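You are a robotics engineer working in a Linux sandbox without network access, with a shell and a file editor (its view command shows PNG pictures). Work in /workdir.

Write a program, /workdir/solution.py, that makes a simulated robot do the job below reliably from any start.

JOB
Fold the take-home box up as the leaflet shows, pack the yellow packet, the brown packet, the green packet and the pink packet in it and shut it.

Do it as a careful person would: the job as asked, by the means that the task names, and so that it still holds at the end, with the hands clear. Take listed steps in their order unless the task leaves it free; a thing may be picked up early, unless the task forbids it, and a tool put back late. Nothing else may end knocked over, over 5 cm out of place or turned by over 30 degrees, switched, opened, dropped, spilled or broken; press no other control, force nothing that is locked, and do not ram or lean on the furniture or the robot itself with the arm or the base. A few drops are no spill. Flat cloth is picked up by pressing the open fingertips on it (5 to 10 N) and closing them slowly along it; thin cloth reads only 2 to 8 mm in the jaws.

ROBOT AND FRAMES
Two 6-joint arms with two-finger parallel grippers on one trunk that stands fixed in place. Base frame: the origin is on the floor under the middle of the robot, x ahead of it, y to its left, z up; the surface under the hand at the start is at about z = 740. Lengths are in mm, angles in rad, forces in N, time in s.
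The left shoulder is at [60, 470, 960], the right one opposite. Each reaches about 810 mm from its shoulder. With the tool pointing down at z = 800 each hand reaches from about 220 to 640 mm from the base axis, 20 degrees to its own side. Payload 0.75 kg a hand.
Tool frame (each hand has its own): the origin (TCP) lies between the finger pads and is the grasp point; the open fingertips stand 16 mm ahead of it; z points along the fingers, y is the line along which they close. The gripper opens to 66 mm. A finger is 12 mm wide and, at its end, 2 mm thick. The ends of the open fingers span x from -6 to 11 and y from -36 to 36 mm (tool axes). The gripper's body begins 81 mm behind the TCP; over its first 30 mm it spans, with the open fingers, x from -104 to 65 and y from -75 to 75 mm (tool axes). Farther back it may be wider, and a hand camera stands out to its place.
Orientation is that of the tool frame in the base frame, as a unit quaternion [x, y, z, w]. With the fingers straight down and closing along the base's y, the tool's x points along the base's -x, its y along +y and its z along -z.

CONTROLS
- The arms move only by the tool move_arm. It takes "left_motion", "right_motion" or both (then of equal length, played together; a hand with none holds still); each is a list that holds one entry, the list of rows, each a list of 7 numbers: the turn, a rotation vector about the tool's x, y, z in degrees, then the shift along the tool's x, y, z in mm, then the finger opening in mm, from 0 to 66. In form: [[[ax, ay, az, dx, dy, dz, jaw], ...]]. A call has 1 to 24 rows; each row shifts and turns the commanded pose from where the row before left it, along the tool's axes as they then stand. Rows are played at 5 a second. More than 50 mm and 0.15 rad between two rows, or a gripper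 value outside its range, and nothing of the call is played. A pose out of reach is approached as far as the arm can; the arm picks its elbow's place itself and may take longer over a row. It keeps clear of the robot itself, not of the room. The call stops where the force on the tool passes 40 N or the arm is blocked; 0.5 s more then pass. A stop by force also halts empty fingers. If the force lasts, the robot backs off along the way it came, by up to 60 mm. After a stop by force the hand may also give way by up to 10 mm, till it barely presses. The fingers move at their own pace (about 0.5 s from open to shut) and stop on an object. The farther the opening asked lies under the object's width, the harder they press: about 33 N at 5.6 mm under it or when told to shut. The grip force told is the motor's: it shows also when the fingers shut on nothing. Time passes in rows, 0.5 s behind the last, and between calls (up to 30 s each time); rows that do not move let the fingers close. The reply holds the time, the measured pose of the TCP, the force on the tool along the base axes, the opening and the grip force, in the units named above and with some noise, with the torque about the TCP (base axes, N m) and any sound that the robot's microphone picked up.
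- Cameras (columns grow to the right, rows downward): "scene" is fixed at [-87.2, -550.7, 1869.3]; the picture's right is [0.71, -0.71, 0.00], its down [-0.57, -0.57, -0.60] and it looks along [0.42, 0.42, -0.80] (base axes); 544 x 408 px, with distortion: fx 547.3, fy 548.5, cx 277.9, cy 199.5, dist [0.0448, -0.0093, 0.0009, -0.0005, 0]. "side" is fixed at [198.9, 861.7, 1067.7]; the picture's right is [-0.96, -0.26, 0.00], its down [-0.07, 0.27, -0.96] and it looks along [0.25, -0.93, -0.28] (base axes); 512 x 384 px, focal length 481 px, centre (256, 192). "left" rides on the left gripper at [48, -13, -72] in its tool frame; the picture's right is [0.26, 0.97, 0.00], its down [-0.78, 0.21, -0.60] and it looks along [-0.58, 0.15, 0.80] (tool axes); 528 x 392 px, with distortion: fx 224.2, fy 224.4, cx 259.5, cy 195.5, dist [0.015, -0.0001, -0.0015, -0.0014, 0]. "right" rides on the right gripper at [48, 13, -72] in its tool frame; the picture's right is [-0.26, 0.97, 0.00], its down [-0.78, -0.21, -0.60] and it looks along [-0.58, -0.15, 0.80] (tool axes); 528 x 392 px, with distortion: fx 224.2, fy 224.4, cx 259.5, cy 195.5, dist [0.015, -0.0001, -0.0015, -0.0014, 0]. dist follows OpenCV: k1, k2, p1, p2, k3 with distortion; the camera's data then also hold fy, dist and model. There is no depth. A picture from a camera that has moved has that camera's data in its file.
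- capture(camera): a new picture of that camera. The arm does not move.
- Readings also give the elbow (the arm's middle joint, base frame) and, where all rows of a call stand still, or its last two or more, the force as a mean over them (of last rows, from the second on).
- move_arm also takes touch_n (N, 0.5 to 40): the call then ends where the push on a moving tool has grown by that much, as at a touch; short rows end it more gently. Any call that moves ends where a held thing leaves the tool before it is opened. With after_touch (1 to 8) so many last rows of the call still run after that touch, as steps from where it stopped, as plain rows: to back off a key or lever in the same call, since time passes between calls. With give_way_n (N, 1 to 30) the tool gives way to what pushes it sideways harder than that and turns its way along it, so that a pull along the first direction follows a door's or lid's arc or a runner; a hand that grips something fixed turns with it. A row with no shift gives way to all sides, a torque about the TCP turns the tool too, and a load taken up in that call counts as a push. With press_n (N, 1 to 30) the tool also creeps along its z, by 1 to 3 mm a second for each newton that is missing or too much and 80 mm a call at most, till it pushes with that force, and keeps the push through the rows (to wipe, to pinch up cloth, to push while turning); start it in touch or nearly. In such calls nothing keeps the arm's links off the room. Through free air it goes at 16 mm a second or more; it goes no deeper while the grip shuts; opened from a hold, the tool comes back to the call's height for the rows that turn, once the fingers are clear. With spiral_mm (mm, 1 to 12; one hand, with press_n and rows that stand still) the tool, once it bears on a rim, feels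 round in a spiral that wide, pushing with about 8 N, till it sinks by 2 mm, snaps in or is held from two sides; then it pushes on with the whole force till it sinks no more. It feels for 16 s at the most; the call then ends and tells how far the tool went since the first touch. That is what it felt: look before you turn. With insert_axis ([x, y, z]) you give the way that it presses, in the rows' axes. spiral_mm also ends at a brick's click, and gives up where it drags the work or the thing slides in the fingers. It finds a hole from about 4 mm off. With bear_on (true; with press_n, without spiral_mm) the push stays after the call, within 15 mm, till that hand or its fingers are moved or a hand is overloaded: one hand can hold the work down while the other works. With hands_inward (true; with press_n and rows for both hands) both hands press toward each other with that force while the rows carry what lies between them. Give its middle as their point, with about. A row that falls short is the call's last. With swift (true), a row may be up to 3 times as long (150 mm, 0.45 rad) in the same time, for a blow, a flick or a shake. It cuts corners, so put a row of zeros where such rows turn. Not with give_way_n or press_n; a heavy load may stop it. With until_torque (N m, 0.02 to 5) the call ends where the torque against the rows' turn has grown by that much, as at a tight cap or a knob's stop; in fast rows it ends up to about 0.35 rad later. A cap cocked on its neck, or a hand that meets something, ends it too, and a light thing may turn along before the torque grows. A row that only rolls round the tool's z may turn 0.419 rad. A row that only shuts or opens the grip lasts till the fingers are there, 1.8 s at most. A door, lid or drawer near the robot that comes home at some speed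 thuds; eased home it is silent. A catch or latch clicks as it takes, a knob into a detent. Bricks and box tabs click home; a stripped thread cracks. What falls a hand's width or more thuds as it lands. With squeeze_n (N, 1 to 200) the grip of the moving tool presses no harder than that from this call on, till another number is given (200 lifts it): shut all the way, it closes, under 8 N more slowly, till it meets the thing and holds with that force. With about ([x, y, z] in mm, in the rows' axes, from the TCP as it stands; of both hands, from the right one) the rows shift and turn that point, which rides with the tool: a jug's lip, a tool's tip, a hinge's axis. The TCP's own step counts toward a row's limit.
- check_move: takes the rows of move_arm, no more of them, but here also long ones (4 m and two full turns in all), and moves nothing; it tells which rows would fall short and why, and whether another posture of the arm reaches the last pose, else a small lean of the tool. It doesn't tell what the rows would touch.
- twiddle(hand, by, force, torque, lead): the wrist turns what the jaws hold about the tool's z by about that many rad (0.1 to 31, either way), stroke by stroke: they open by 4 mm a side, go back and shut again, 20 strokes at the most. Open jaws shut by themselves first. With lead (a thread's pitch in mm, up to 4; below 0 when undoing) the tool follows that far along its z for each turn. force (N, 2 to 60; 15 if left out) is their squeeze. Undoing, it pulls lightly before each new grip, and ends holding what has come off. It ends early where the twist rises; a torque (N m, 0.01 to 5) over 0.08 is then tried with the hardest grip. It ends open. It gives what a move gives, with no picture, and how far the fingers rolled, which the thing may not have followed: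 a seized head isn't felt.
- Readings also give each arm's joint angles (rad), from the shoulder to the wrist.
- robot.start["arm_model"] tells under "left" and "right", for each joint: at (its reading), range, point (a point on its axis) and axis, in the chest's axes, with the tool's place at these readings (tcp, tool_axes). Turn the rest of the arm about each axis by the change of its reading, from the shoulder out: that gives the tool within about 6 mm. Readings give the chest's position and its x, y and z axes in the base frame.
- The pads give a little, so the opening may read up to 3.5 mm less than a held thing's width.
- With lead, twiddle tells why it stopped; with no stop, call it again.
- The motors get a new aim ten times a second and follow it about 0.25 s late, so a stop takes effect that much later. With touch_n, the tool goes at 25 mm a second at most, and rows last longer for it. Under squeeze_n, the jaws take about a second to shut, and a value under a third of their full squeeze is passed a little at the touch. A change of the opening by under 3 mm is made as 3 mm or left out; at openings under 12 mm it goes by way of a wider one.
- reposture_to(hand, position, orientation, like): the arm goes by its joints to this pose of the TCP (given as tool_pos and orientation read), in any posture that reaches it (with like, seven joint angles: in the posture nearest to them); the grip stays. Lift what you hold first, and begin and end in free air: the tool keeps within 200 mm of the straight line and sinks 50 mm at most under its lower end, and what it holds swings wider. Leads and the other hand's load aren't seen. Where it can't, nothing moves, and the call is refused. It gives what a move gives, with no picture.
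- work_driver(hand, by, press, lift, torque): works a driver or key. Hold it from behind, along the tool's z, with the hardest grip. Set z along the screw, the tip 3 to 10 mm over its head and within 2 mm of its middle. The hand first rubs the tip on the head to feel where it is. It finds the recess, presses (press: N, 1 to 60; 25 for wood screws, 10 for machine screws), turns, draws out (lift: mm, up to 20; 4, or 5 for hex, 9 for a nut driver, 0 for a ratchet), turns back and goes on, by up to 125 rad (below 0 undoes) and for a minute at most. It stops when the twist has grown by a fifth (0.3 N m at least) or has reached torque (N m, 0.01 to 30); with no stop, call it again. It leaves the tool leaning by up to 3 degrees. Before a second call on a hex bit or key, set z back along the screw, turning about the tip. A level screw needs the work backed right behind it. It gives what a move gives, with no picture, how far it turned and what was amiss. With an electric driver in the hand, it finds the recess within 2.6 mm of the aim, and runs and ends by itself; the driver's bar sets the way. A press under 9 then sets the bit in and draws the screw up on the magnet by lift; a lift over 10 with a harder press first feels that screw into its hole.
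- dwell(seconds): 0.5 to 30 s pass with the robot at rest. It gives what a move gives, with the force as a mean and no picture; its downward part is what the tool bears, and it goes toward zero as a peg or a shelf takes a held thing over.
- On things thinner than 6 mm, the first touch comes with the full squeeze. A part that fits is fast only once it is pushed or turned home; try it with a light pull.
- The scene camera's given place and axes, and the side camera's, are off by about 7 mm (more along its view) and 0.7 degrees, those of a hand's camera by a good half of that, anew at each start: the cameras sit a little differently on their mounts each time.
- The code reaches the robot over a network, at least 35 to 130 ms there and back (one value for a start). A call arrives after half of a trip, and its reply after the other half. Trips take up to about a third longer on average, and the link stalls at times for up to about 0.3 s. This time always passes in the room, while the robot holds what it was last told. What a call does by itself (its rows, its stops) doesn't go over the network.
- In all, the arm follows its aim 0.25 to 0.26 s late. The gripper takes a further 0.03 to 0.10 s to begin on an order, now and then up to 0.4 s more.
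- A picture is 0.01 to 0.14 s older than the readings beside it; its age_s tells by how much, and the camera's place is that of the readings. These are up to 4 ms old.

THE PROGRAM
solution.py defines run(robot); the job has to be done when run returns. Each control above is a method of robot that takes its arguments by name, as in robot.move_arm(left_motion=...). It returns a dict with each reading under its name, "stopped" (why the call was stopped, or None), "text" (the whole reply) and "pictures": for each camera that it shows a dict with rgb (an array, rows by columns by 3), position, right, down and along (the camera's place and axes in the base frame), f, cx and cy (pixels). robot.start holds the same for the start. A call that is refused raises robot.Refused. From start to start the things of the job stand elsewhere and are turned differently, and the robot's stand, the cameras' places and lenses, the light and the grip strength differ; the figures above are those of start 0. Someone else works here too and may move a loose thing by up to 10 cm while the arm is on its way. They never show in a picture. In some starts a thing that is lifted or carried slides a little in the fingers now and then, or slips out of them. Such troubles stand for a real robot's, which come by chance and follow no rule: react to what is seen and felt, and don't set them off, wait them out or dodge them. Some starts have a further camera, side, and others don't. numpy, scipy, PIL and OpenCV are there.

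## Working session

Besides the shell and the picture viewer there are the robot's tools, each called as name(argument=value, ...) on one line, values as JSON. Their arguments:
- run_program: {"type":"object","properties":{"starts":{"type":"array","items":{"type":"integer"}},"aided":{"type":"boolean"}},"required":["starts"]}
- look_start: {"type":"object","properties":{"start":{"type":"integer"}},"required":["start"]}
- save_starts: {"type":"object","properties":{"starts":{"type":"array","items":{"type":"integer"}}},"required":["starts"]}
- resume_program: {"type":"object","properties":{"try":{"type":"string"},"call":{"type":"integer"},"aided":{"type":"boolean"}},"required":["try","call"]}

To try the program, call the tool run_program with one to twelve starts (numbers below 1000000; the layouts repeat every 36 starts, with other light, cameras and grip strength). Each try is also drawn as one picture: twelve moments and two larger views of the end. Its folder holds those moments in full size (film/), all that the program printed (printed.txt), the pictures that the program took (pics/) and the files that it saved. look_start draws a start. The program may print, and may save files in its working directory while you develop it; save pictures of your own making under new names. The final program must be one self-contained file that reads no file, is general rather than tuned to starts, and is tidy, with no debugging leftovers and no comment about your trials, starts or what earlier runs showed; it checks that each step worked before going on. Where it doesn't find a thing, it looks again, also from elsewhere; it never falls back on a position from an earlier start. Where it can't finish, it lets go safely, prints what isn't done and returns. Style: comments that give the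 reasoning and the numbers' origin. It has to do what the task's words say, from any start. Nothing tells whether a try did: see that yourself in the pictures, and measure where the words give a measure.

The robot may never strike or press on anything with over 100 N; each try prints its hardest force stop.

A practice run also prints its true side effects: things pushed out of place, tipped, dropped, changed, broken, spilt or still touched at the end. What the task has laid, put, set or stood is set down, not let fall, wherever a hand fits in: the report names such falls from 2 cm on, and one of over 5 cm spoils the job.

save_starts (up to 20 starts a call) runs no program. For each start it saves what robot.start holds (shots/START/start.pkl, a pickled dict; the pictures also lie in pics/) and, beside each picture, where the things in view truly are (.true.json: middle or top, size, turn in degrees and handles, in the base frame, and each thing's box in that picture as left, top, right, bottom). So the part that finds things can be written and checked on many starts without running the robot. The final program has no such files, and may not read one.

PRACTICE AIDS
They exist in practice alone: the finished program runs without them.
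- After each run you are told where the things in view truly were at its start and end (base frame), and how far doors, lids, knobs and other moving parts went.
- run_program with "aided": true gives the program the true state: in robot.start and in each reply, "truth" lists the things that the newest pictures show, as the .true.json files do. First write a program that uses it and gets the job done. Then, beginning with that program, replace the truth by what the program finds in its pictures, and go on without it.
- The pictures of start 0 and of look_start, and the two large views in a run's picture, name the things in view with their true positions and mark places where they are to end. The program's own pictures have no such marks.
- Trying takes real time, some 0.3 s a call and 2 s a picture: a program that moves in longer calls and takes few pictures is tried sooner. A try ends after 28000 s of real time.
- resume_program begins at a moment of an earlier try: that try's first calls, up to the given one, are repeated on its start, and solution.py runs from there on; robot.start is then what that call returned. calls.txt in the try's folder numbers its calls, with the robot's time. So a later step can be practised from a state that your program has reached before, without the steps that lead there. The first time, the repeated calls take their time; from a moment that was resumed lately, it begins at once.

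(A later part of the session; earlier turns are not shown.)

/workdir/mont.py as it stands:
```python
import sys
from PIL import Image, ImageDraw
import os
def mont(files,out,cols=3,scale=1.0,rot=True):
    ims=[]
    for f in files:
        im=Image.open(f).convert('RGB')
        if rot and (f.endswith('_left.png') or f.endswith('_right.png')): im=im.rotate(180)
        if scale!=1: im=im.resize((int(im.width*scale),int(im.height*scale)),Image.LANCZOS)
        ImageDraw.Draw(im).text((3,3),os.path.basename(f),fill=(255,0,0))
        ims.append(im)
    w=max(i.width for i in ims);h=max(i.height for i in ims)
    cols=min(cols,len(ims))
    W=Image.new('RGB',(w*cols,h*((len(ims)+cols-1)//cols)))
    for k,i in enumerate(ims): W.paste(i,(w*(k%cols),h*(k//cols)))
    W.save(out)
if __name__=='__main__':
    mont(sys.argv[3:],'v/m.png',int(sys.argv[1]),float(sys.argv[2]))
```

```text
truly, at the start (base frame, mm): take-home box middle [427.0, 50.0, 741.0], turned -12.0 degrees; packet middle [309.0, -151.0, 754.0], turned 92.0 degrees; take-home box inside top [427.0, 52.0, 743.0], turned -12.0 degrees; packet middle [399.0, -266.0, 752.0], turned -73.0 degrees; packet middle [606.0, -234.0, 752.0], turned 103.0 degrees; packet middle [506.0, -240.0, 752.0], turned 74.0 degrees; take-home box left side middle [316.0, 75.0, 741.0], turned to 0.0 degrees (shut 90.0, open 0.0); take-home box left back ear middle [340.0, 180.0, 741.0], turned to 0.0 degrees (shut 90.0, open 0.0); take-home box left front ear middle [293.0, -33.0, 741.0], turned to 0.0 degrees (shut 90.0, open 0.0); take-home box back wall middle [450.0, 156.0, 741.0], turned to -0.0 degrees (shut 90.0, open 0.0); take-home box front wall middle [404.0, -56.0, 741.0], turned to -0.0 degrees (shut 90.0, open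 0.0); take-home box wall top middle [398.0, -80.0, 741.0], turned to -0.0 degrees (shut 90.0, open 0.0); take-home box inner wall middle [393.0, -104.0, 741.0], turned to -0.0 degrees (shut 90.0, open 0.0); take-home box right side middle [537.0, 26.0, 741.0], turned to -0.0 degrees (shut 90.0, open 0.0); take-home box left lid wing middle [372.0, 282.0, 741.0], turned to 0.0 degrees (shut 90.0, open 0.0); take-home box right back ear middle [560.0, 131.0, 741.0], turned to 0.0 degrees (shut 90.0, open 0.0)
truly, at the end (base frame, mm): take-home box middle [391.0, -82.0, 741.0], turned 0.0 degrees; packet middle [452.0, -81.0, 755.0], turned 89.0 degrees; take-home box inside top [391.0, -81.0, 743.0], turned 0.0 degrees; packet middle [412.0, -78.0, 755.0], turned -90.0 degrees; packet middle [374.0, -81.0, 755.0], turned 89.0 degrees; packet middle [334.0, -81.0, 755.0], turned 90.0 degrees; take-home box wall top middle [391.0, -166.0, 785.0], turned to 86.0 degrees (shut 90.0, open 0.0); take-home box front wall middle [391.0, -169.0, 763.0], turned to 89.3 degrees (shut 90.0, open 0.0); take-home box inner wall middle [391.0, -162.0, 764.0], turned to 93.0 degrees (shut 90.0, open 0.0); take-home box right front ear middle [455.0, -165.0, 763.0], turned to 89.5 degrees (shut 90.0, open 0.0); take-home box lid flap middle [391.0, -157.0, 761.0], turned to 84.4 degrees (shut 90.0, open 0.0); take-home box left front ear middle [326.0, -166.0, 763.0], turned to 89.5 degrees (shut 90.0, open 0.0); take-home box lid middle [391.0, -75.0, 781.0], turned to 95.1 degrees (shut 90.0, open 0.0); take-home box right side middle [482.0, -82.0, 763.0], turned to 89.8 degrees (shut 90.0, open 0.0); take-home box right lid wing middle [478.0, -77.0, 765.0], turned to 90.3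 degrees (shut 90.0, open 0.0); take-home box left side middle [299.0, -82.0, 763.0], turned to 89.6 degrees (shut 90.0, open 0.0)
truly, parts that move: take-home box left side turns from 90 (shut) to 0 (open) degrees: 0 at the start, 0 to 159.1 on the way, 89.6 at the end; take-home box left back ear turns from 90 (shut) to 0 (open) degrees: 0 at the start, -73 to 150.1 on the way, 89.3 at the end; take-home box left front ear turns from 90 (shut) to 0 (open) degrees: 0 at the start, -73.1 to 149 on the way, 89.5 at the end; take-home box back wall turns from 90 (shut) to 0 (open) degrees: -0 at the start, -1.1 to 90.6 on the way, 87.2 at the end; take-home box front wall turns from 90 (shut) to 0 (open) degrees: -0 at the start, -0.1 to 90.7 on the way, 89.3 at the end; take-home box wall top turns from 90 (shut) to 0 (open) degrees: -0 at the start, -0 to 98.5 on the way, 86 at the end; take-home box inner wall turns from 90 (shut) to 0 (open) degrees: -0 at the start, -0 to 109 on the way, 93 at the end; take-home box right side turns from 90 (shut) to 0 (open) degrees: -0 at the start, -0 to 160.9 on the way, 89.8 at the end
The box is folded, packed and shut.

start 167: the program ran to its end; ended at 1159 s after 689 calls; force stops 0; side effects: none; picture: runs/098_start167/film.png
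truly, at the start (base frame, mm): take-home box middle [448.0, 146.0, 742.0], turned -14.0 degrees; packet middle [300.0, -123.0, 752.0], turned -83.0 degrees; take-home box inside top [448.0, 148.0, 743.0], turned -14.0 degrees; packet middle [390.0, -150.0, 752.0], turned -62.0 degrees; packet middle [546.0, -128.0, 752.0], turned -120.0 degrees; packet middle [641.0, -145.0, 752.0], turned -98.0 degrees; take-home box left front ear middle [312.0, 65.0, 742.0], turned to -0.0 degrees (shut 90.0, open 0.0); take-home box left side middle [338.0, 173.0, 742.0], turned to -0.0 degrees (shut 90.0, open 0.0); take-home box front wall middle [422.0, 41.0, 742.0], turned to -0.0 degrees (shut 90.0, open 0.0); take-home box wall top middle [416.0, 17.0, 742.0], turned to 0.0 degrees (shut 90.0, open 0.0); take-home box inner wall middle [411.0, -7.0, 742.0], turned to 0.0 degrees (shut 90.0, open 0.0); take-home box left back ear middle [363.0, 277.0, 742.0], turned to 0.0 degrees (shut 90.0, open 0.0); take-home box back wall middle [473.0, 251.0, 742.0], turned to -0.1 degrees (shut 90.0, open 0.0); take-home box right front ear middle [532.0, 12.0, 742.0], turned to -0.0 degrees (shut 90.0, open 0.0); take-home box right side middle [558.0, 119.0, 742.0], turned to -0.0 degrees (shut 90.0, open 0.0); take-home box left lid wing middle [398.0, 379.0, 741.0], turned to 0.0 degrees (shut 90.0, open 0.0)
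truly, at the end (base frame, mm): take-home box middle [392.0, -83.0, 741.0], turned 1.0 degrees; packet middle [450.0, -76.0, 755.0], turned -89.0 degrees; take-home box inside top [392.0, -81.0, 743.0], turned 1.0 degrees; packet middle [416.0, -76.0, 755.0], turned 91.0 degrees; packet middle [378.0, -78.0, 755.0], turned -89.0 degrees; packet middle [340.0, -80.0, 755.0], turned 90.0 degrees; take-home box wall top middle [393.0, -167.0, 785.0], turned to 80.6 degrees (shut 90.0, open 0.0); take-home box front wall middle [393.0, -170.0, 763.0], turned to 89.4 degrees (shut 90.0, open 0.0); take-home box inner wall middle [393.0, -163.0, 764.0], turned to 98.3 degrees (shut 90.0, open 0.0); take-home box right front ear middle [458.0, -166.0, 763.0], turned to 89.5 degrees (shut 90.0, open 0.0); take-home box lid flap middle [393.0, -158.0, 761.0], turned to 84.6 degrees (shut 90.0, open 0.0); take-home box left front ear middle [329.0, -167.0, 763.0], turned to 89.5 degrees (shut 90.0, open 0.0); take-home box lid middle [392.0, -76.0, 781.0], turned to 95.0 degrees (shut 90.0, open 0.0); take-home box right side middle [484.0, -82.0, 763.0], turned to 89.7 degrees (shut 90.0, open 0.0); take-home box right lid wing middle [478.0, -77.0, 765.0], turned to 94.4 degrees (shut 90.0, open 0.0); take-home box left side middle [301.0, -84.0, 763.0], turned to 89.8 degrees (shut 90.0, open 0.0)
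truly, parts that move: take-home box left front ear turns from 90 (shut) to 0 (open) degrees: -0 at the start, -71.9 to 151 on the way, 89.5 at the end; take-home box left side turns from 90 (shut) to 0 (open) degrees: -0 at the start, -0 to 158.7 on the way, 89.8 at the end; take-home box front wall turns from 90 (shut) to 0 (open) degrees: -0 at the start, -0 to 90.6 on the way, 89.4 at the end; take-home box wall top turns from 90 (shut) to 0 (open) degrees: 0 at the start, 0 to 98.2 on the way, 80.6 at the end; take-home box inner wall turns from 90 (shut) to 0 (open) degrees: 0 at the start, 0 to 109.1 on the way, 98.3 at the end; take-home box left back ear turns from 90 (shut) to 0 (open) degrees: 0 at the start, -71.8 to 151.1 on the way, 89.3 at the end; take-home box back wall turns from 90 (shut) to 0 (open) degrees: -0.1 at the start, -1 to 90.6 on the way, 87.2 at the end; take-home box right front ear turns from 90 (shut) to 0 (open) degrees: -0 at the start, -78.9 to 148.7 on the way, 89.5 at the end
The box is folded, packed and shut.

start 168: the program ran to its end; ended at 1161 s after 690 calls; force stops 0; side effects: none; picture: runs/098_start168/film.png
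truly, at the start (base frame, mm): take-home box middle [459.0, 154.0, 742.0], turned 19.0 degrees; packet middle [425.0, -81.0, 752.0], turned 4.0 degrees; take-home box inside top [459.0, 155.0, 743.0], turned 19.0 degrees; packet middle [415.0, -190.0, 752.0], turned -81.0 degrees; packet middle [535.0, -141.0, 752.0], turned 81.0 degrees; packet middle [676.0, -177.0, 752.0], turned 91.0 degrees; take-home box left side middle [352.0, 117.0, 742.0], turned to -0.0 degrees (shut 90.0, open 0.0); take-home box left back ear middle [318.0, 219.0, 742.0], turned to 0.0 degrees (shut 90.0, open 0.0); take-home box left front ear middle [388.0, 13.0, 742.0], turned to -0.0 degrees (shut 90.0, open 0.0); take-home box back wall middle [424.0, 256.0, 742.0], turned to -0.1 degrees (shut 90.0, open 0.0); take-home box front wall middle [494.0, 51.0, 742.0], turned to -0.0 degrees (shut 90.0, open 0.0); take-home box left lid wing middle [292.0, 323.0, 741.0], turned to 0.0 degrees (shut 90.0, open 0.0); take-home box wall top middle [502.0, 28.0, 742.0], turned to 0.0 degrees (shut 90.0, open 0.0); take-home box inner wall middle [510.0, 4.0, 742.0], turned to 0.0 degrees (shut 90.0, open 0.0); take-home box lid middle [391.0, 354.0, 741.0], turned to 0.1 degrees (shut 90.0, open 0.0); take-home box right side middle [566.0, 190.0, 742.0], turned to -0.0 degrees (shut 90.0, open 0.0)
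truly, at the end (base frame, mm): take-home box middle [381.0, -80.0, 741.0], turned 1.0 degrees; packet middle [439.0, -74.0, 755.0], turned 91.0 degrees; take-home box inside top [381.0, -78.0, 743.0], turned 1.0 degrees; packet middle [401.0, -75.0, 755.0], turned 90.0 degrees; packet middle [365.0, -77.0, 755.0], turned 91.0 degrees; packet middle [325.0, -87.0, 755.0], turned 91.0 degrees; take-home box wall top middle [383.0, -163.0, 785.0], turned to 82.0 degrees (shut 90.0, open 0.0); take-home box front wall middle [383.0, -167.0, 763.0], turned to 89.4 degrees (shut 90.0, open 0.0); take-home box inner wall middle [383.0, -159.0, 764.0], turned to 97.0 degrees (shut 90.0, open 0.0); take-home box right front ear middle [447.0, -162.0, 763.0], turned to 89.6 degrees (shut 90.0, open 0.0); take-home box lid flap middle [383.0, -155.0, 761.0], turned to 84.5 degrees (shut 90.0, open 0.0); take-home box left front ear middle [318.0, -164.0, 763.0], turned to 89.5 degrees (shut 90.0, open 0.0); take-home box lid middle [381.0, -73.0, 781.0], turned to 95.1 degrees (shut 90.0, open 0.0); take-home box right side middle [473.0, -78.0, 763.0], turned to 90.1 degrees (shut 90.0, open 0.0); take-home box right lid wing middle [468.0, -73.0, 765.0], turned to 92.9 degrees (shut 90.0, open 0.0); take-home box left side middle [290.0, -81.0, 763.0], turned to 89.6 degrees (shut 90.0, open 0.0)
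truly, parts that move: take-home box left side turns from 90 (shut) to 0 (open) degrees: -0 at the start, -1.1 to 156.1 on the way, 89.6 at the end; take-home box left back ear turns from 90 (shut) to 0 (open) degrees: 0 at the start, -63.7 to 150.7 on the way, 89.3 at the end; take-home box left front ear turns from 90 (shut) to 0 (open) degrees: -0 at the start, -63.7 to 149.9 on the way, 89.5 at the end; take-home box back wall turns from 90 (shut) to 0 (open) degrees: -0.1 at the start, -0.9 to 90.6 on the way, 87.2 at the end; take-home box front wall turns from 90 (shut) to 0 (open) degrees: -0 at the start, -0 to 90.6 on the way, 89.4 at the end; take-home box left lid wing turns from 90 (shut) to 0 (open) degrees: 0 at the start, -2.1 to 158.3 on the way, 89.8 at the end; take-home box wall top turns from 90 (shut) to 0 (open) degrees: 0 at the start, 0 to 98.3 on the way, 82 at the end; take-home box inner wall turns from 90 (shut) to 0 (open) degrees: 0 at the start, 0 to 109.7 on the way, 97 at the end
Trouble when trying to pack the pink packet: stopped in row 4 (right hand): the held thing left the tool; the commanded pose is now the measured one
The box is folded, packed and shut.

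start 169: the program ran to its end; ended at 1068 s after 643 calls; force stops 0; side effects: none; picture: runs/098_start169/film.png
truly, at the start (base frame, mm): take-home box middle [497.0, 193.0, 741.0], turned 6.0 degrees; packet middle [332.0, -127.0, 752.0], turned -124.0 degrees; take-home box inside top [497.0, 195.0, 743.0], turned 6.0 degrees; packet middle [424.0, -94.0, 752.0], turned -98.0 degrees; packet middle [491.0, -124.0, 752.0], turned -90.0 degrees; packet middle [555.0, -84.0, 752.0], turned 91.0 degrees; take-home box left side middle [384.0, 182.0, 741.0], turned to 0.0 degrees (shut 90.0, open 0.0); take-home box left front ear middle [395.0, 72.0, 741.0], turned to -0.0 degrees (shut 90.0, open 0.0); take-home box inner wall middle [512.0, 36.0, 741.0], turned to 0.0 degrees (shut 90.0, open 0.0); take-home box left back ear middle [374.0, 289.0, 741.0], turned to 0.0 degrees (shut 90.0, open 0.0); take-home box wall top middle [510.0, 61.0, 741.0], turned to -0.0 degrees (shut 90.0, open 0.0); take-home box front wall middle [508.0, 86.0, 741.0], turned to -0.0 degrees (shut 90.0, open 0.0); take-home box back wall middle [486.0, 301.0, 741.0], turned to -0.0 degrees (shut 90.0, open 0.0); take-home box left lid wing middle [373.0, 396.0, 741.0], turned to 0.0 degrees (shut 90.0, open 0.0); take-home box lid middle [476.0, 404.0, 741.0], turned to 0.0 degrees (shut 90.0, open 0.0); take-home box right front ear middle [620.0, 95.0, 741.0], turned to -0.0 degrees (shut 90.0, open 0.0)
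truly, at the end (base frame, mm): take-home box middle [392.0, -84.0, 741.0], turned -1.0 degrees; packet middle [454.0, -83.0, 755.0], turned -91.0 degrees; take-home box inside top [392.0, -82.0, 743.0], turned -1.0 degrees; packet middle [413.0, -82.0, 755.0], turned -91.0 degrees; packet middle [379.0, -86.0, 755.0], turned -90.0 degrees; packet middle [336.0, -82.0, 755.0], turned 89.0 degrees; take-home box wall top middle [390.0, -168.0, 785.0], turned to 89.7 degrees (shut 90.0, open 0.0); take-home box front wall middle [390.0, -171.0, 763.0], turned to 89.3 degrees (shut 90.0, open 0.0); take-home box inner wall middle [390.0, -164.0, 763.0], turned to 89.4 degrees (shut 90.0, open 0.0); take-home box right front ear middle [455.0, -169.0, 763.0], turned to 89.5 degrees (shut 90.0, open 0.0); take-home box lid flap middle [390.0, -159.0, 761.0], turned to 84.4 degrees (shut 90.0, open 0.0); take-home box left front ear middle [326.0, -166.0, 763.0], turned to 89.5 degrees (shut 90.0, open 0.0); take-home box lid middle [392.0, -77.0, 781.0], turned to 95.1 degrees (shut 90.0, open 0.0); take-home box right side middle [483.0, -86.0, 763.0], turned to 89.9 degrees (shut 90.0, open 0.0); take-home box right lid wing middle [478.0, -81.0, 765.0], turned to 93.4 degrees (shut 90.0, open 0.0); take-home box left side middle [300.0, -82.0, 763.0], turned to 89.6 degrees (shut 90.0, open 0.0)
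truly, parts that move: take-home box left side turns from 90 (shut) to 0 (open) degrees: 0 at the start, 0 to 159.7 on the way, 89.6 at the end; take-home box left front ear turns from 90 (shut) to 0 (open) degrees: -0 at the start, -75 to 149.8 on the way, 89.5 at the end; take-home box inner wall turns from 90 (shut) to 0 (open) degrees: 0 at the start, 0 to 110.5 on the way, 89.4 at the end; take-home box left back ear turns from 90 (shut) to 0 (open) degrees: 0 at the start, -75 to 150.9 on the way, 89.4 at the end; take-home box wall top turns from 90 (shut) to 0 (open) degrees: -0 at the start, -0 to 98.4 on the way, 89.7 at the end; take-home box front wall turns from 90 (shut) to 0 (open) degrees: -0 at the start, -0.1 to 90.6 on the way, 89.3 at the end; take-home box back wall turns from 90 (shut) to 0 (open) degrees: -0 at the start, -1 to 90.6 on the way, 87.2 at the end; take-home box left lid wing turns from 90 (shut) to 0 (open) degrees: 0 at the start, 0 to 161.2 on the way, 90 at the end
The box is folded, packed and shut.
```

View /workdir/runs/098_start168/film.png

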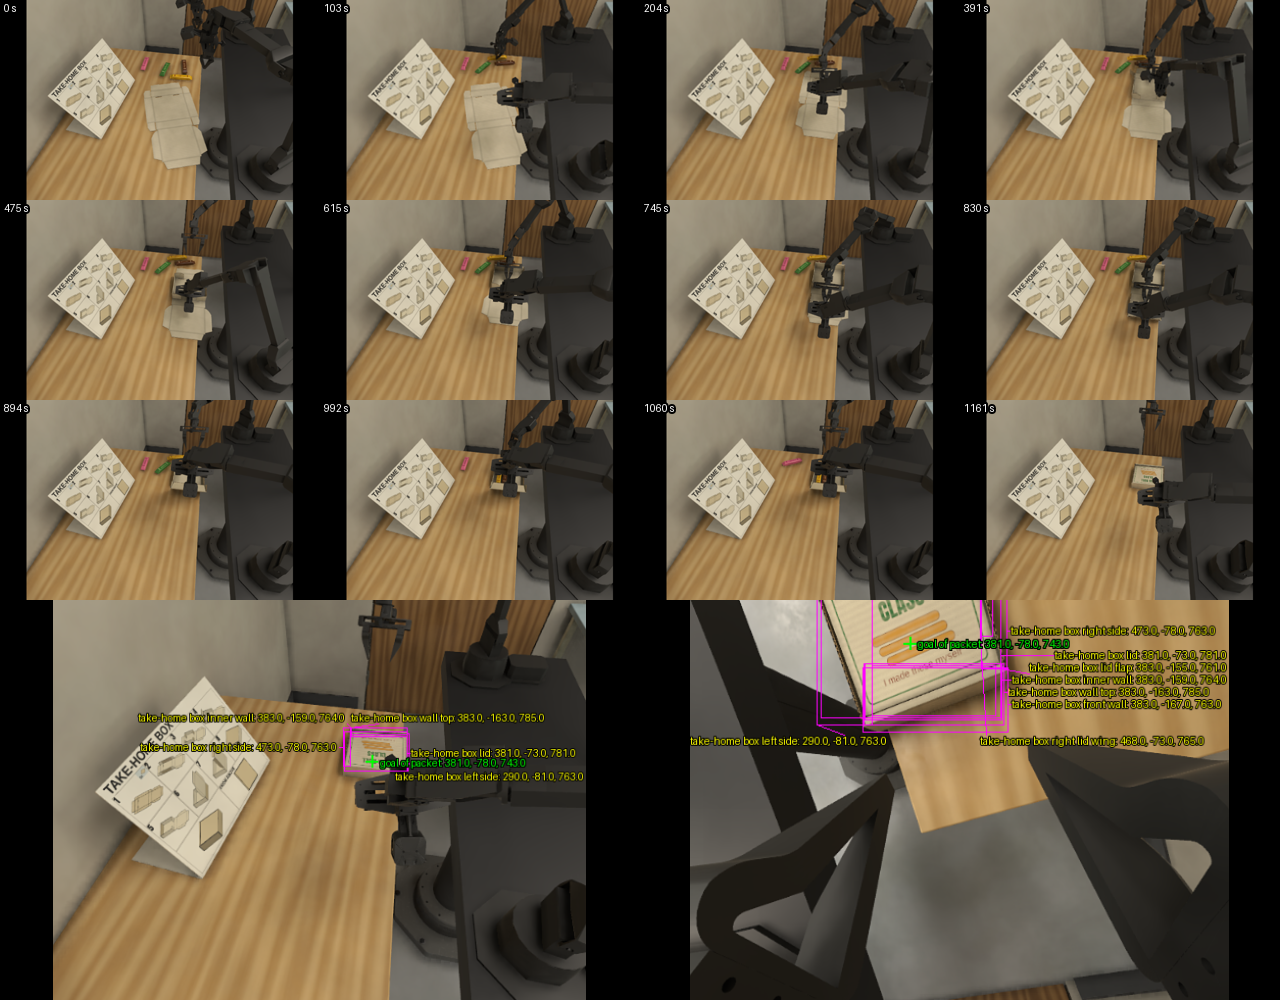

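```bash
cd /workdir && cp solution.py good_098.py && python3 mont.py 4 0.6 runs/098_start1*/film/11_*.png; grep -n "left the tool" -B6 -A12 runs/098_start168/calls.txt | cut -c1-170 | head -40
```

```text
(no output)
```

View /workdir/v/m.png

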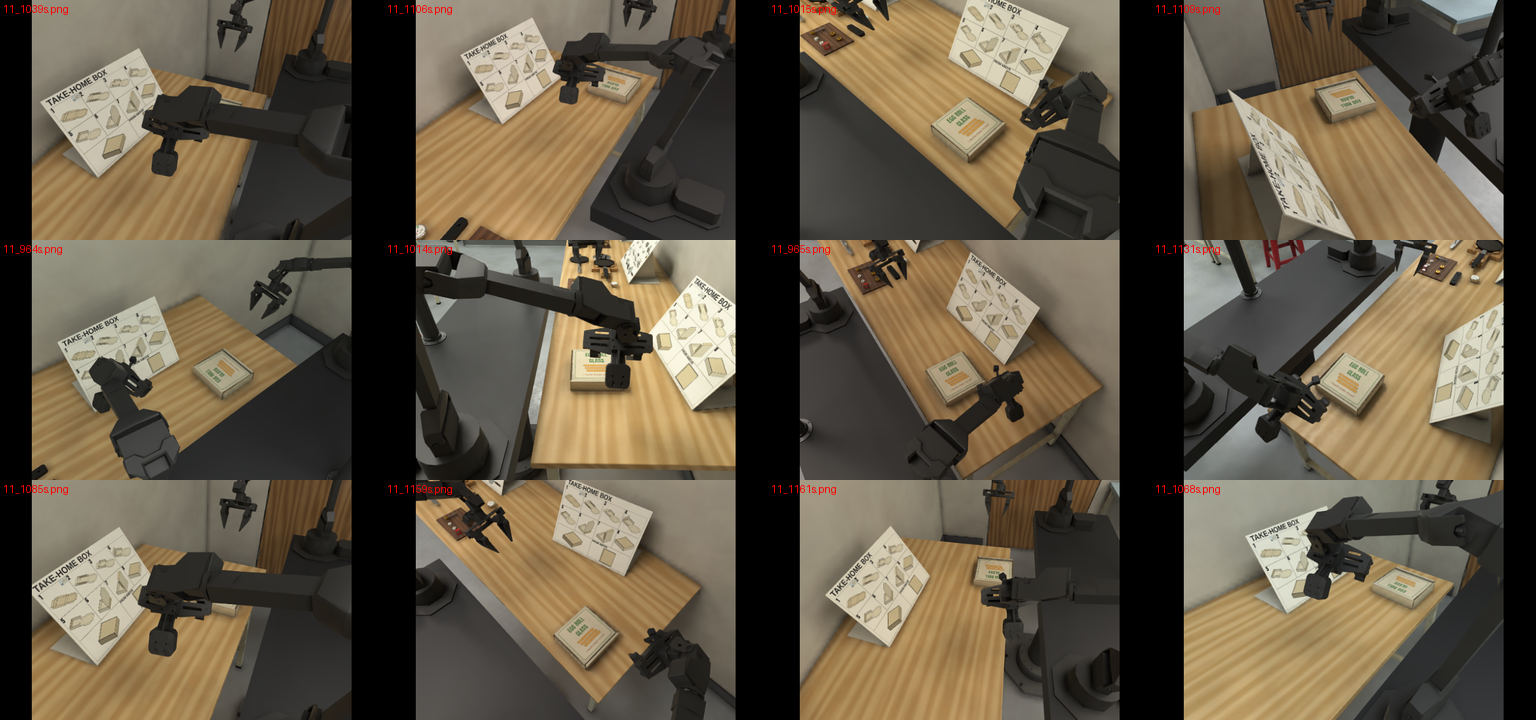

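```bash
cd /workdir; ls v | head -80; sed -n '/^class Job/,$p' src/9c_lid.py
```

```text
cal.pkl
fits.pkl
layouts.pkl
left.png
m.png
m0.png
m1.png
m2.png
rect.pkl
right.png
scene.png
side.png
views.pkl
class Job(Packer):
    def __init__(self, robot):
        super().__init__(robot)
        self.tries = Counter()
        self.finely_calibrated = False
        self.lid_folded = False     # whether the lid's wings and flap have been folded

    def lies_at(self, goal, flap, slack=1):
        """Whether the box is near enough to a place and a near flap, if still flat, fit to prise."""
        snags = self.box[flap] < 10 and self.snags(self.box.pose, flap)
        return (abs(self.box.pose - goal) < vec(9, 14, 5) * slack).all() and not snags

    def folded(self, flap):
        return FLAPS[flap].low <= self.box[flap] <= FLAPS[flap].high

    def next_step(self):
        """The first thing that the latest look shows to be undone: its name and how to do it."""
        box = self.box
        if self.table is None:
            return 'find the things', self.survey
        if not box.locked:
            first = box['near side'] < 45
            goal = self.fitting(SIDE_PLACE, 'near side') if first else TRAY_PLACE
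            fetched = [halfway(box.pose, goal)] * bool(box.pose[1] > FETCH_BEYOND)
            shapes = work_space(box.pose, *fetched, goal, TRAY_PLACE)

            # Once the folding has begun, only a real upset is set right.
            def in_the_way(pose):
                return Plan(shapes).room(pose)[0] < -15 * self.finely_calibrated

            movers = sorted((c for c in self.packets if in_the_way(self.packets[c])), key=lambda c: self.packets[c][1])
            if movers:
                return f'move the {movers[0]} packet aside', lambda: self.clear_away(movers, shapes, in_the_way)
            begun = box['near side' if first else 'far side'] > 10
            if not self.lies_at(goal, 'near side', 1 + begun):
                return f'slide the {"blank" if first else "box"} into reach', lambda: self.drag(goal)
            if not self.finely_calibrated:
                return 'calibrate the arms', self.get_set
            if box['front wall'] < 5:
                for name in ('near side', 'far side'):
                    if not self.folded(name) and box[name.replace('side', 'back ear')] < 60:
                        return f'fold the {name} up', lambda: self.raise_flap(name)
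                for name in ('far back ear', 'near back ear', 'far front ear', 'near front ear'):
                    if box[name] < 76:
                        return f'fold the {name} in', lambda: self.fold_ear(name)
            return 'fold the front wall', self.fold_front
        unfolded = [name for name in ('far wing', 'near wing', 'flap') if not self.folded(name)]
        self.lid_folded |= not unfolded
        if not self.lid_folded:
            goal = self.fitting(LID_PLACE, 'near wing')
            if not self.lies_at(goal, 'near wing'):
                return 'slide the tray into reach', lambda: self.shift(goal)
            if not self.stood_up:
                return 'stand the back wall up', self.stand_back_wall
            if self.swing() > 20:
                return 'lay the lid back', self.lay_lid_back
            return f'fold the {unfolded[0]} up', lambda: self.raise_flap(unfolded[0])
        if self.swing() < OPEN_LID:
            return 'raise the lid', self.raise_lid
        if self.shut is False and not self.lies_at(LID_PLACE, 'near wing', 3):
            return 'slide the tray back into reach', lambda: self.shift(LID_PLACE)
        if not self.counted:
            return 'look into the tray', self.count_packed
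        for colour in COLOURS:
            if colour not in self.packed:
                return f'pack the {colour} packet', lambda: self.pack(colour)
        if self.shut is None:
            return 'see whether the lid is shut', self.inspect_lid
        if not self.shut:
            return 'shut the lid', self.shut_lid
        return None

    def get_set(self):
        self.fine_calibration()
        self.finely_calibrated = True

    def withdraw(self):
        """Let go of everything, putting a packet back first, and take the hands out of the way."""
        for _ in range(3):
            try:
                if self.has_packet():
                    self.bring(self.taken)
                    self.set_down(self.taken)
                self.carrying = None
                # A hand that pins the box goes last, so that the other one doesn't drag it along.
                worker, holder = sorted((self.left, self.right), key=lambda arm: arm.holding)
                if holder.holding:
                    self.play({holder: [holder.aim._replace(push=-UP * 10)]})
                for arm in (worker, holder):
                    arm.holding = False
                    slack = arm.aim._replace(push=NONE, jaw=max(arm.jaw, arm.width + 10 * (arm.width > 1)))
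                    self.play({arm: [slack]}, still=2, squeeze_n=200)
                    if arm.aim.tip[2] < TABLE + 200:
                        self.play({arm: arm.line(slack, slack._replace(tip=slack.tip - slack.axes[:, 2] * 50), 25)})
                        self.rise(arm, 110)
                self.stand_by(self.left, self.right)
                return
            except Trouble as trouble:
                print('While withdrawing:', trouble)

    def work(self):
        while step := self.next_step():
            name, action = step
            self.tries[name] += 1
            if self.tries[name] > 8 + 12 * (action == self.count_packed):
                raise GiveUp(f'could not {name}')
            try:
                action()
            except Trouble as trouble:
                print(f'Trouble when trying to {name}: {trouble}')
                self.withdraw()
                if self.table:
                    self.look()


def run(robot):
    job = Job(robot)
    try:
        job.work()
        print('The box is folded, packed and shut.')
    except (GiveUp, Trouble, robot.Refused) as reason:
        print(f'Not done: {reason}.')
    job.withdraw()
```

run_program(starts=[20470,31871,44012,57353,68894,70235,81576,92917,104258,215599,326940,438281])

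```text
start 20470: the program ran to its end; ended at 1032 s after 593 calls; force stops 0; side effects: none; picture: runs/099_start20470/film.png
truly, at the start (base frame, mm): take-home box middle [427.0, 50.0, 741.0], turned -12.0 degrees; packet middle [309.0, -151.0, 754.0], turned 92.0 degrees; take-home box inside top [427.0, 52.0, 743.0], turned -12.0 degrees; packet middle [399.0, -266.0, 752.0], turned -73.0 degrees; packet middle [606.0, -234.0, 752.0], turned 103.0 degrees; packet middle [506.0, -240.0, 752.0], turned 74.0 degrees; take-home box left side middle [316.0, 75.0, 741.0], turned to 0.0 degrees (shut 90.0, open 0.0); take-home box left front ear middle [293.0, -33.0, 741.0], turned to 0.0 degrees (shut 90.0, open 0.0); take-home box front wall middle [404.0, -56.0, 741.0], turned to -0.0 degrees (shut 90.0, open 0.0); take-home box left back ear middle [340.0, 180.0, 741.0], turned to 0.0 degrees (shut 90.0, open 0.0); take-home box wall top middle [398.0, -80.0, 741.0], turned to -0.0 degrees (shut 90.0, open 0.0); take-home box back wall middle [450.0, 156.0, 741.0], turned to -0.0 degrees (shut 90.0, open 0.0); take-home box inner wall middle [393.0, -104.0, 741.0], turned to -0.0 degrees (shut 90.0, open 0.0); take-home box right side middle [537.0, 26.0, 741.0], turned to -0.0 degrees (shut 90.0, open 0.0); take-home box right front ear middle [513.0, -82.0, 741.0], turned to -0.0 degrees (shut 90.0, open 0.0); take-home box right back ear middle [560.0, 131.0, 741.0], turned to 0.0 degrees (shut 90.0, open 0.0)
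truly, at the end (base frame, mm): take-home box middle [394.0, -82.0, 741.0], turned 0.0 degrees; packet middle [453.0, -77.0, 755.0], turned 89.0 degrees; take-home box inside top [394.0, -80.0, 743.0], turned 0.0 degrees; packet middle [416.0, -76.0, 755.0], turned -90.0 degrees; packet middle [376.0, -80.0, 755.0], turned 90.0 degrees; packet middle [339.0, -79.0, 755.0], turned 90.0 degrees; take-home box wall top middle [395.0, -166.0, 785.0], turned to 81.1 degrees (shut 90.0, open 0.0); take-home box front wall middle [395.0, -169.0, 763.0], turned to 89.4 degrees (shut 90.0, open 0.0); take-home box inner wall middle [395.0, -162.0, 764.0], turned to 97.9 degrees (shut 90.0, open 0.0); take-home box right front ear middle [459.0, -165.0, 763.0], turned to 89.6 degrees (shut 90.0, open 0.0); take-home box lid flap middle [395.0, -157.0, 761.0], turned to 84.4 degrees (shut 90.0, open 0.0); take-home box left front ear middle [330.0, -166.0, 763.0], turned to 89.5 degrees (shut 90.0, open 0.0); take-home box lid middle [394.0, -75.0, 781.0], turned to 95.1 degrees (shut 90.0, open 0.0); take-home box right side middle [486.0, -82.0, 763.0], turned to 90.0 degrees (shut 90.0, open 0.0); take-home box right lid wing middle [481.0, -77.0, 765.0], turned to 90.2 degrees (shut 90.0, open 0.0); take-home box left side middle [303.0, -82.0, 763.0], turned to 89.8 degrees (shut 90.0, open 0.0)
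truly, parts that move: take-home box left side turns from 90 (shut) to 0 (open) degrees: 0 at the start, 0 to 159 on the way, 89.8 at the end; take-home box left front ear turns from 90 (shut) to 0 (open) degrees: 0 at the start, -72.7 to 149.9 on the way, 89.5 at the end; take-home box front wall turns from 90 (shut) to 0 (open) degrees: -0 at the start, -0.1 to 90.6 on the way, 89.4 at the end; take-home box left back ear turns from 90 (shut) to 0 (open) degrees: 0 at the start, -72.7 to 150.4 on the way, 89.3 at the end; take-home box wall top turns from 90 (shut) to 0 (open) degrees: -0 at the start, -0 to 98 on the way, 81.1 at the end; take-home box back wall turns from 90 (shut) to 0 (open) degrees: -0 at the start, -0.8 to 90.6 on the way, 87.2 at the end; take-home box inner wall turns from 90 (shut) to 0 (open) degrees: -0 at the start, -0 to 109.8 on the way, 97.9 at the end; take-home box right side turns from 90 (shut) to 0 (open) degrees: -0 at the start, -0 to 160.6 on the way, 90 at the end
The box is folded, packed and shut.

start 31871: the program ran to its end; ended at 1151 s after 671 calls; force stops 0; side effects: none; picture: runs/099_start31871/film.png
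truly, at the start (base frame, mm): take-home box middle [337.0, 132.0, 742.0], turned 1.0 degrees; packet middle [299.0, -215.0, 752.0], turned -88.0 degrees; take-home box inside top [337.0, 134.0, 743.0], turned 1.0 degrees; packet middle [625.0, -150.0, 752.0], turned 16.0 degrees; packet middle [467.0, -195.0, 752.0], turned -82.0 degrees; packet middle [620.0, -302.0, 752.0], turned 168.0 degrees; take-home box front wall middle [338.0, 24.0, 742.0], turned to -0.0 degrees (shut 90.0, open 0.0); take-home box wall top middle [339.0, -1.0, 742.0], turned to 0.0 degrees (shut 90.0, open 0.0); take-home box inner wall middle [339.0, -26.0, 742.0], turned to 0.0 degrees (shut 90.0, open 0.0); take-home box right front ear middle [451.0, 23.0, 742.0], turned to -0.0 degrees (shut 90.0, open 0.0); take-home box right side middle [450.0, 134.0, 742.0], turned to -0.0 degrees (shut 90.0, open 0.0); take-home box left front ear middle [226.0, 20.0, 742.0], turned to -0.0 degrees (shut 90.0, open 0.0); take-home box left side middle [224.0, 130.0, 742.0], turned to -0.0 degrees (shut 90.0, open 0.0); take-home box back wall middle [335.0, 240.0, 742.0], turned to -0.1 degrees (shut 90.0, open 0.0); take-home box right back ear middle [448.0, 241.0, 742.0], turned to 0.0 degrees (shut 90.0, open 0.0); take-home box left back ear middle [222.0, 238.0, 742.0], turned to 0.0 degrees (shut 90.0, open 0.0)
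truly, at the end (base frame, mm): take-home box middle [390.0, -83.0, 741.0], turned 0.0 degrees; packet middle [448.0, -77.0, 755.0], turned -91.0 degrees; take-home box inside top [390.0, -81.0, 743.0], turned 0.0 degrees; packet middle [409.0, -80.0, 758.0], turned 91.0 degrees; packet middle [374.0, -81.0, 755.0], turned -91.0 degrees; packet middle [336.0, -75.0, 755.0], turned 90.0 degrees; take-home box wall top middle [389.0, -166.0, 785.0], turned to 86.0 degrees (shut 90.0, open 0.0); take-home box front wall middle [389.0, -170.0, 763.0], turned to 89.3 degrees (shut 90.0, open 0.0); take-home box inner wall middle [389.0, -163.0, 764.0], turned to 93.1 degrees (shut 90.0, open 0.0); take-home box right front ear middle [454.0, -167.0, 763.0], turned to 89.6 degrees (shut 90.0, open 0.0); take-home box lid flap middle [389.0, -158.0, 761.0], turned to 84.5 degrees (shut 90.0, open 0.0); take-home box left front ear middle [325.0, -166.0, 763.0], turned to 89.5 degrees (shut 90.0, open 0.0); take-home box lid middle [390.0, -76.0, 781.0], turned to 95.1 degrees (shut 90.0, open 0.0); take-home box right side middle [481.0, -83.0, 763.0], turned to 90.5 degrees (shut 90.0, open 0.0); take-home box right lid wing middle [477.0, -78.0, 765.0], turned to 90.3 degrees (shut 90.0, open 0.0); take-home box left side middle [298.0, -82.0, 763.0], turned to 89.8 degrees (shut 90.0, open 0.0)
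truly, parts that move: take-home box front wall turns from 90 (shut) to 0 (open) degrees: -0 at the start, -0 to 90.7 on the way, 89.3 at the end; take-home box wall top turns from 90 (shut) to 0 (open) degrees: 0 at the start, 0 to 98.2 on the way, 86 at the end; take-home box inner wall turns from 90 (shut) to 0 (open) degrees: 0 at the start, 0 to 109.1 on the way, 93.1 at the end; take-home box right front ear turns from 90 (shut) to 0 (open) degrees: -0 at the start, -78.3 to 149.1 on the way, 89.6 at the end; take-home box right side turns from 90 (shut) to 0 (open) degrees: -0 at the start, -0 to 160.7 on the way, 90.5 at the end; take-home box left front ear turns from 90 (shut) to 0 (open) degrees: -0 at the start, -71.9 to 149.8 on the way, 89.5 at the end; take-home box left side turns from 90 (shut) to 0 (open) degrees: -0 at the start, -0 to 158.7 on the way, 89.8 at the end; take-home box back wall turns from 90 (shut) to 0 (open) degrees: -0.1 at the start, -0.9 to 90.6 on the way, 87.2 at the end
Trouble when trying to pack the yellow packet: stopped in row 4 (right hand): the held thing left the tool; the commanded pose is now the measured one
Trouble when trying to pack the brown packet: stopped in row 4 (right hand): the held thing left the tool; the commanded pose is now the measured one
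The box is folded, packed and shut.

start 44012: the program ran to its end; ended at 1037 s after 569 calls; force stops 0; side effects: none; picture: runs/099_start44012/film.png
truly, at the start (base frame, mm): take-home box middle [392.0, 44.0, 741.0], turned 4.0 degrees; packet middle [287.0, -279.0, 752.0], turned 111.0 degrees; take-home box inside top [392.0, 46.0, 743.0], turned 4.0 degrees; packet middle [634.0, -286.0, 752.0], turned 125.0 degrees; packet middle [405.0, -251.0, 752.0], turned 139.0 degrees; packet middle [524.0, -243.0, 752.0], turned -102.0 degrees; take-home box left side middle [279.0, 36.0, 741.0], turned to 0.0 degrees (shut 90.0, open 0.0); take-home box left front ear middle [287.0, -74.0, 741.0], turned to -0.0 degrees (shut 90.0, open 0.0); take-home box left back ear middle [272.0, 144.0, 741.0], turned to 0.0 degrees (shut 90.0, open 0.0); take-home box front wall middle [400.0, -64.0, 741.0], turned to -0.0 degrees (shut 90.0, open 0.0); take-home box wall top middle [401.0, -89.0, 741.0], turned to -0.0 degrees (shut 90.0, open 0.0); take-home box back wall middle [385.0, 152.0, 741.0], turned to -0.0 degrees (shut 90.0, open 0.0); take-home box inner wall middle [403.0, -113.0, 741.0], turned to 0.0 degrees (shut 90.0, open 0.0); take-home box right side middle [505.0, 52.0, 741.0], turned to 0.0 degrees (shut 90.0, open 0.0); take-home box right front ear middle [513.0, -58.0, 741.0], turned to -0.0 degrees (shut 90.0, open 0.0); take-home box left lid wing middle [275.0, 251.0, 741.0], turned to 0.0 degrees (shut 90.0, open 0.0)
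truly, at the end (base frame, mm): take-home box middle [378.0, -82.0, 741.0], turned 1.0 degrees; packet middle [441.0, -74.0, 755.0], turned 93.0 degrees; take-home box inside top [378.0, -81.0, 743.0], turned 1.0 degrees; packet middle [398.0, -77.0, 755.0], turned -89.0 degrees; packet middle [359.0, -77.0, 755.0], turned 91.0 degrees; packet middle [321.0, -81.0, 755.0], turned -89.0 degrees; take-home box wall top middle [380.0, -166.0, 785.0], turned to 81.8 degrees (shut 90.0, open 0.0); take-home box front wall middle [380.0, -169.0, 763.0], turned to 89.4 degrees (shut 90.0, open 0.0); take-home box right front ear middle [444.0, -165.0, 763.0], turned to 89.5 degrees (shut 90.0, open 0.0); take-home box inner wall middle [380.0, -162.0, 764.0], turned to 97.2 degrees (shut 90.0, open 0.0); take-home box lid flap middle [380.0, -157.0, 761.0], turned to 84.5 degrees (shut 90.0, open 0.0); take-home box left front ear middle [315.0, -167.0, 763.0], turned to 89.6 degrees (shut 90.0, open 0.0); take-home box lid middle [378.0, -75.0, 781.0], turned to 95.1 degrees (shut 90.0, open 0.0); take-home box right side middle [470.0, -81.0, 763.0], turned to 89.9 degrees (shut 90.0, open 0.0); take-home box right lid wing middle [465.0, -76.0, 765.0], turned to 91.6 degrees (shut 90.0, open 0.0); take-home box left side middle [287.0, -84.0, 763.0], turned to 90.0 degrees (shut 90.0, open 0.0)
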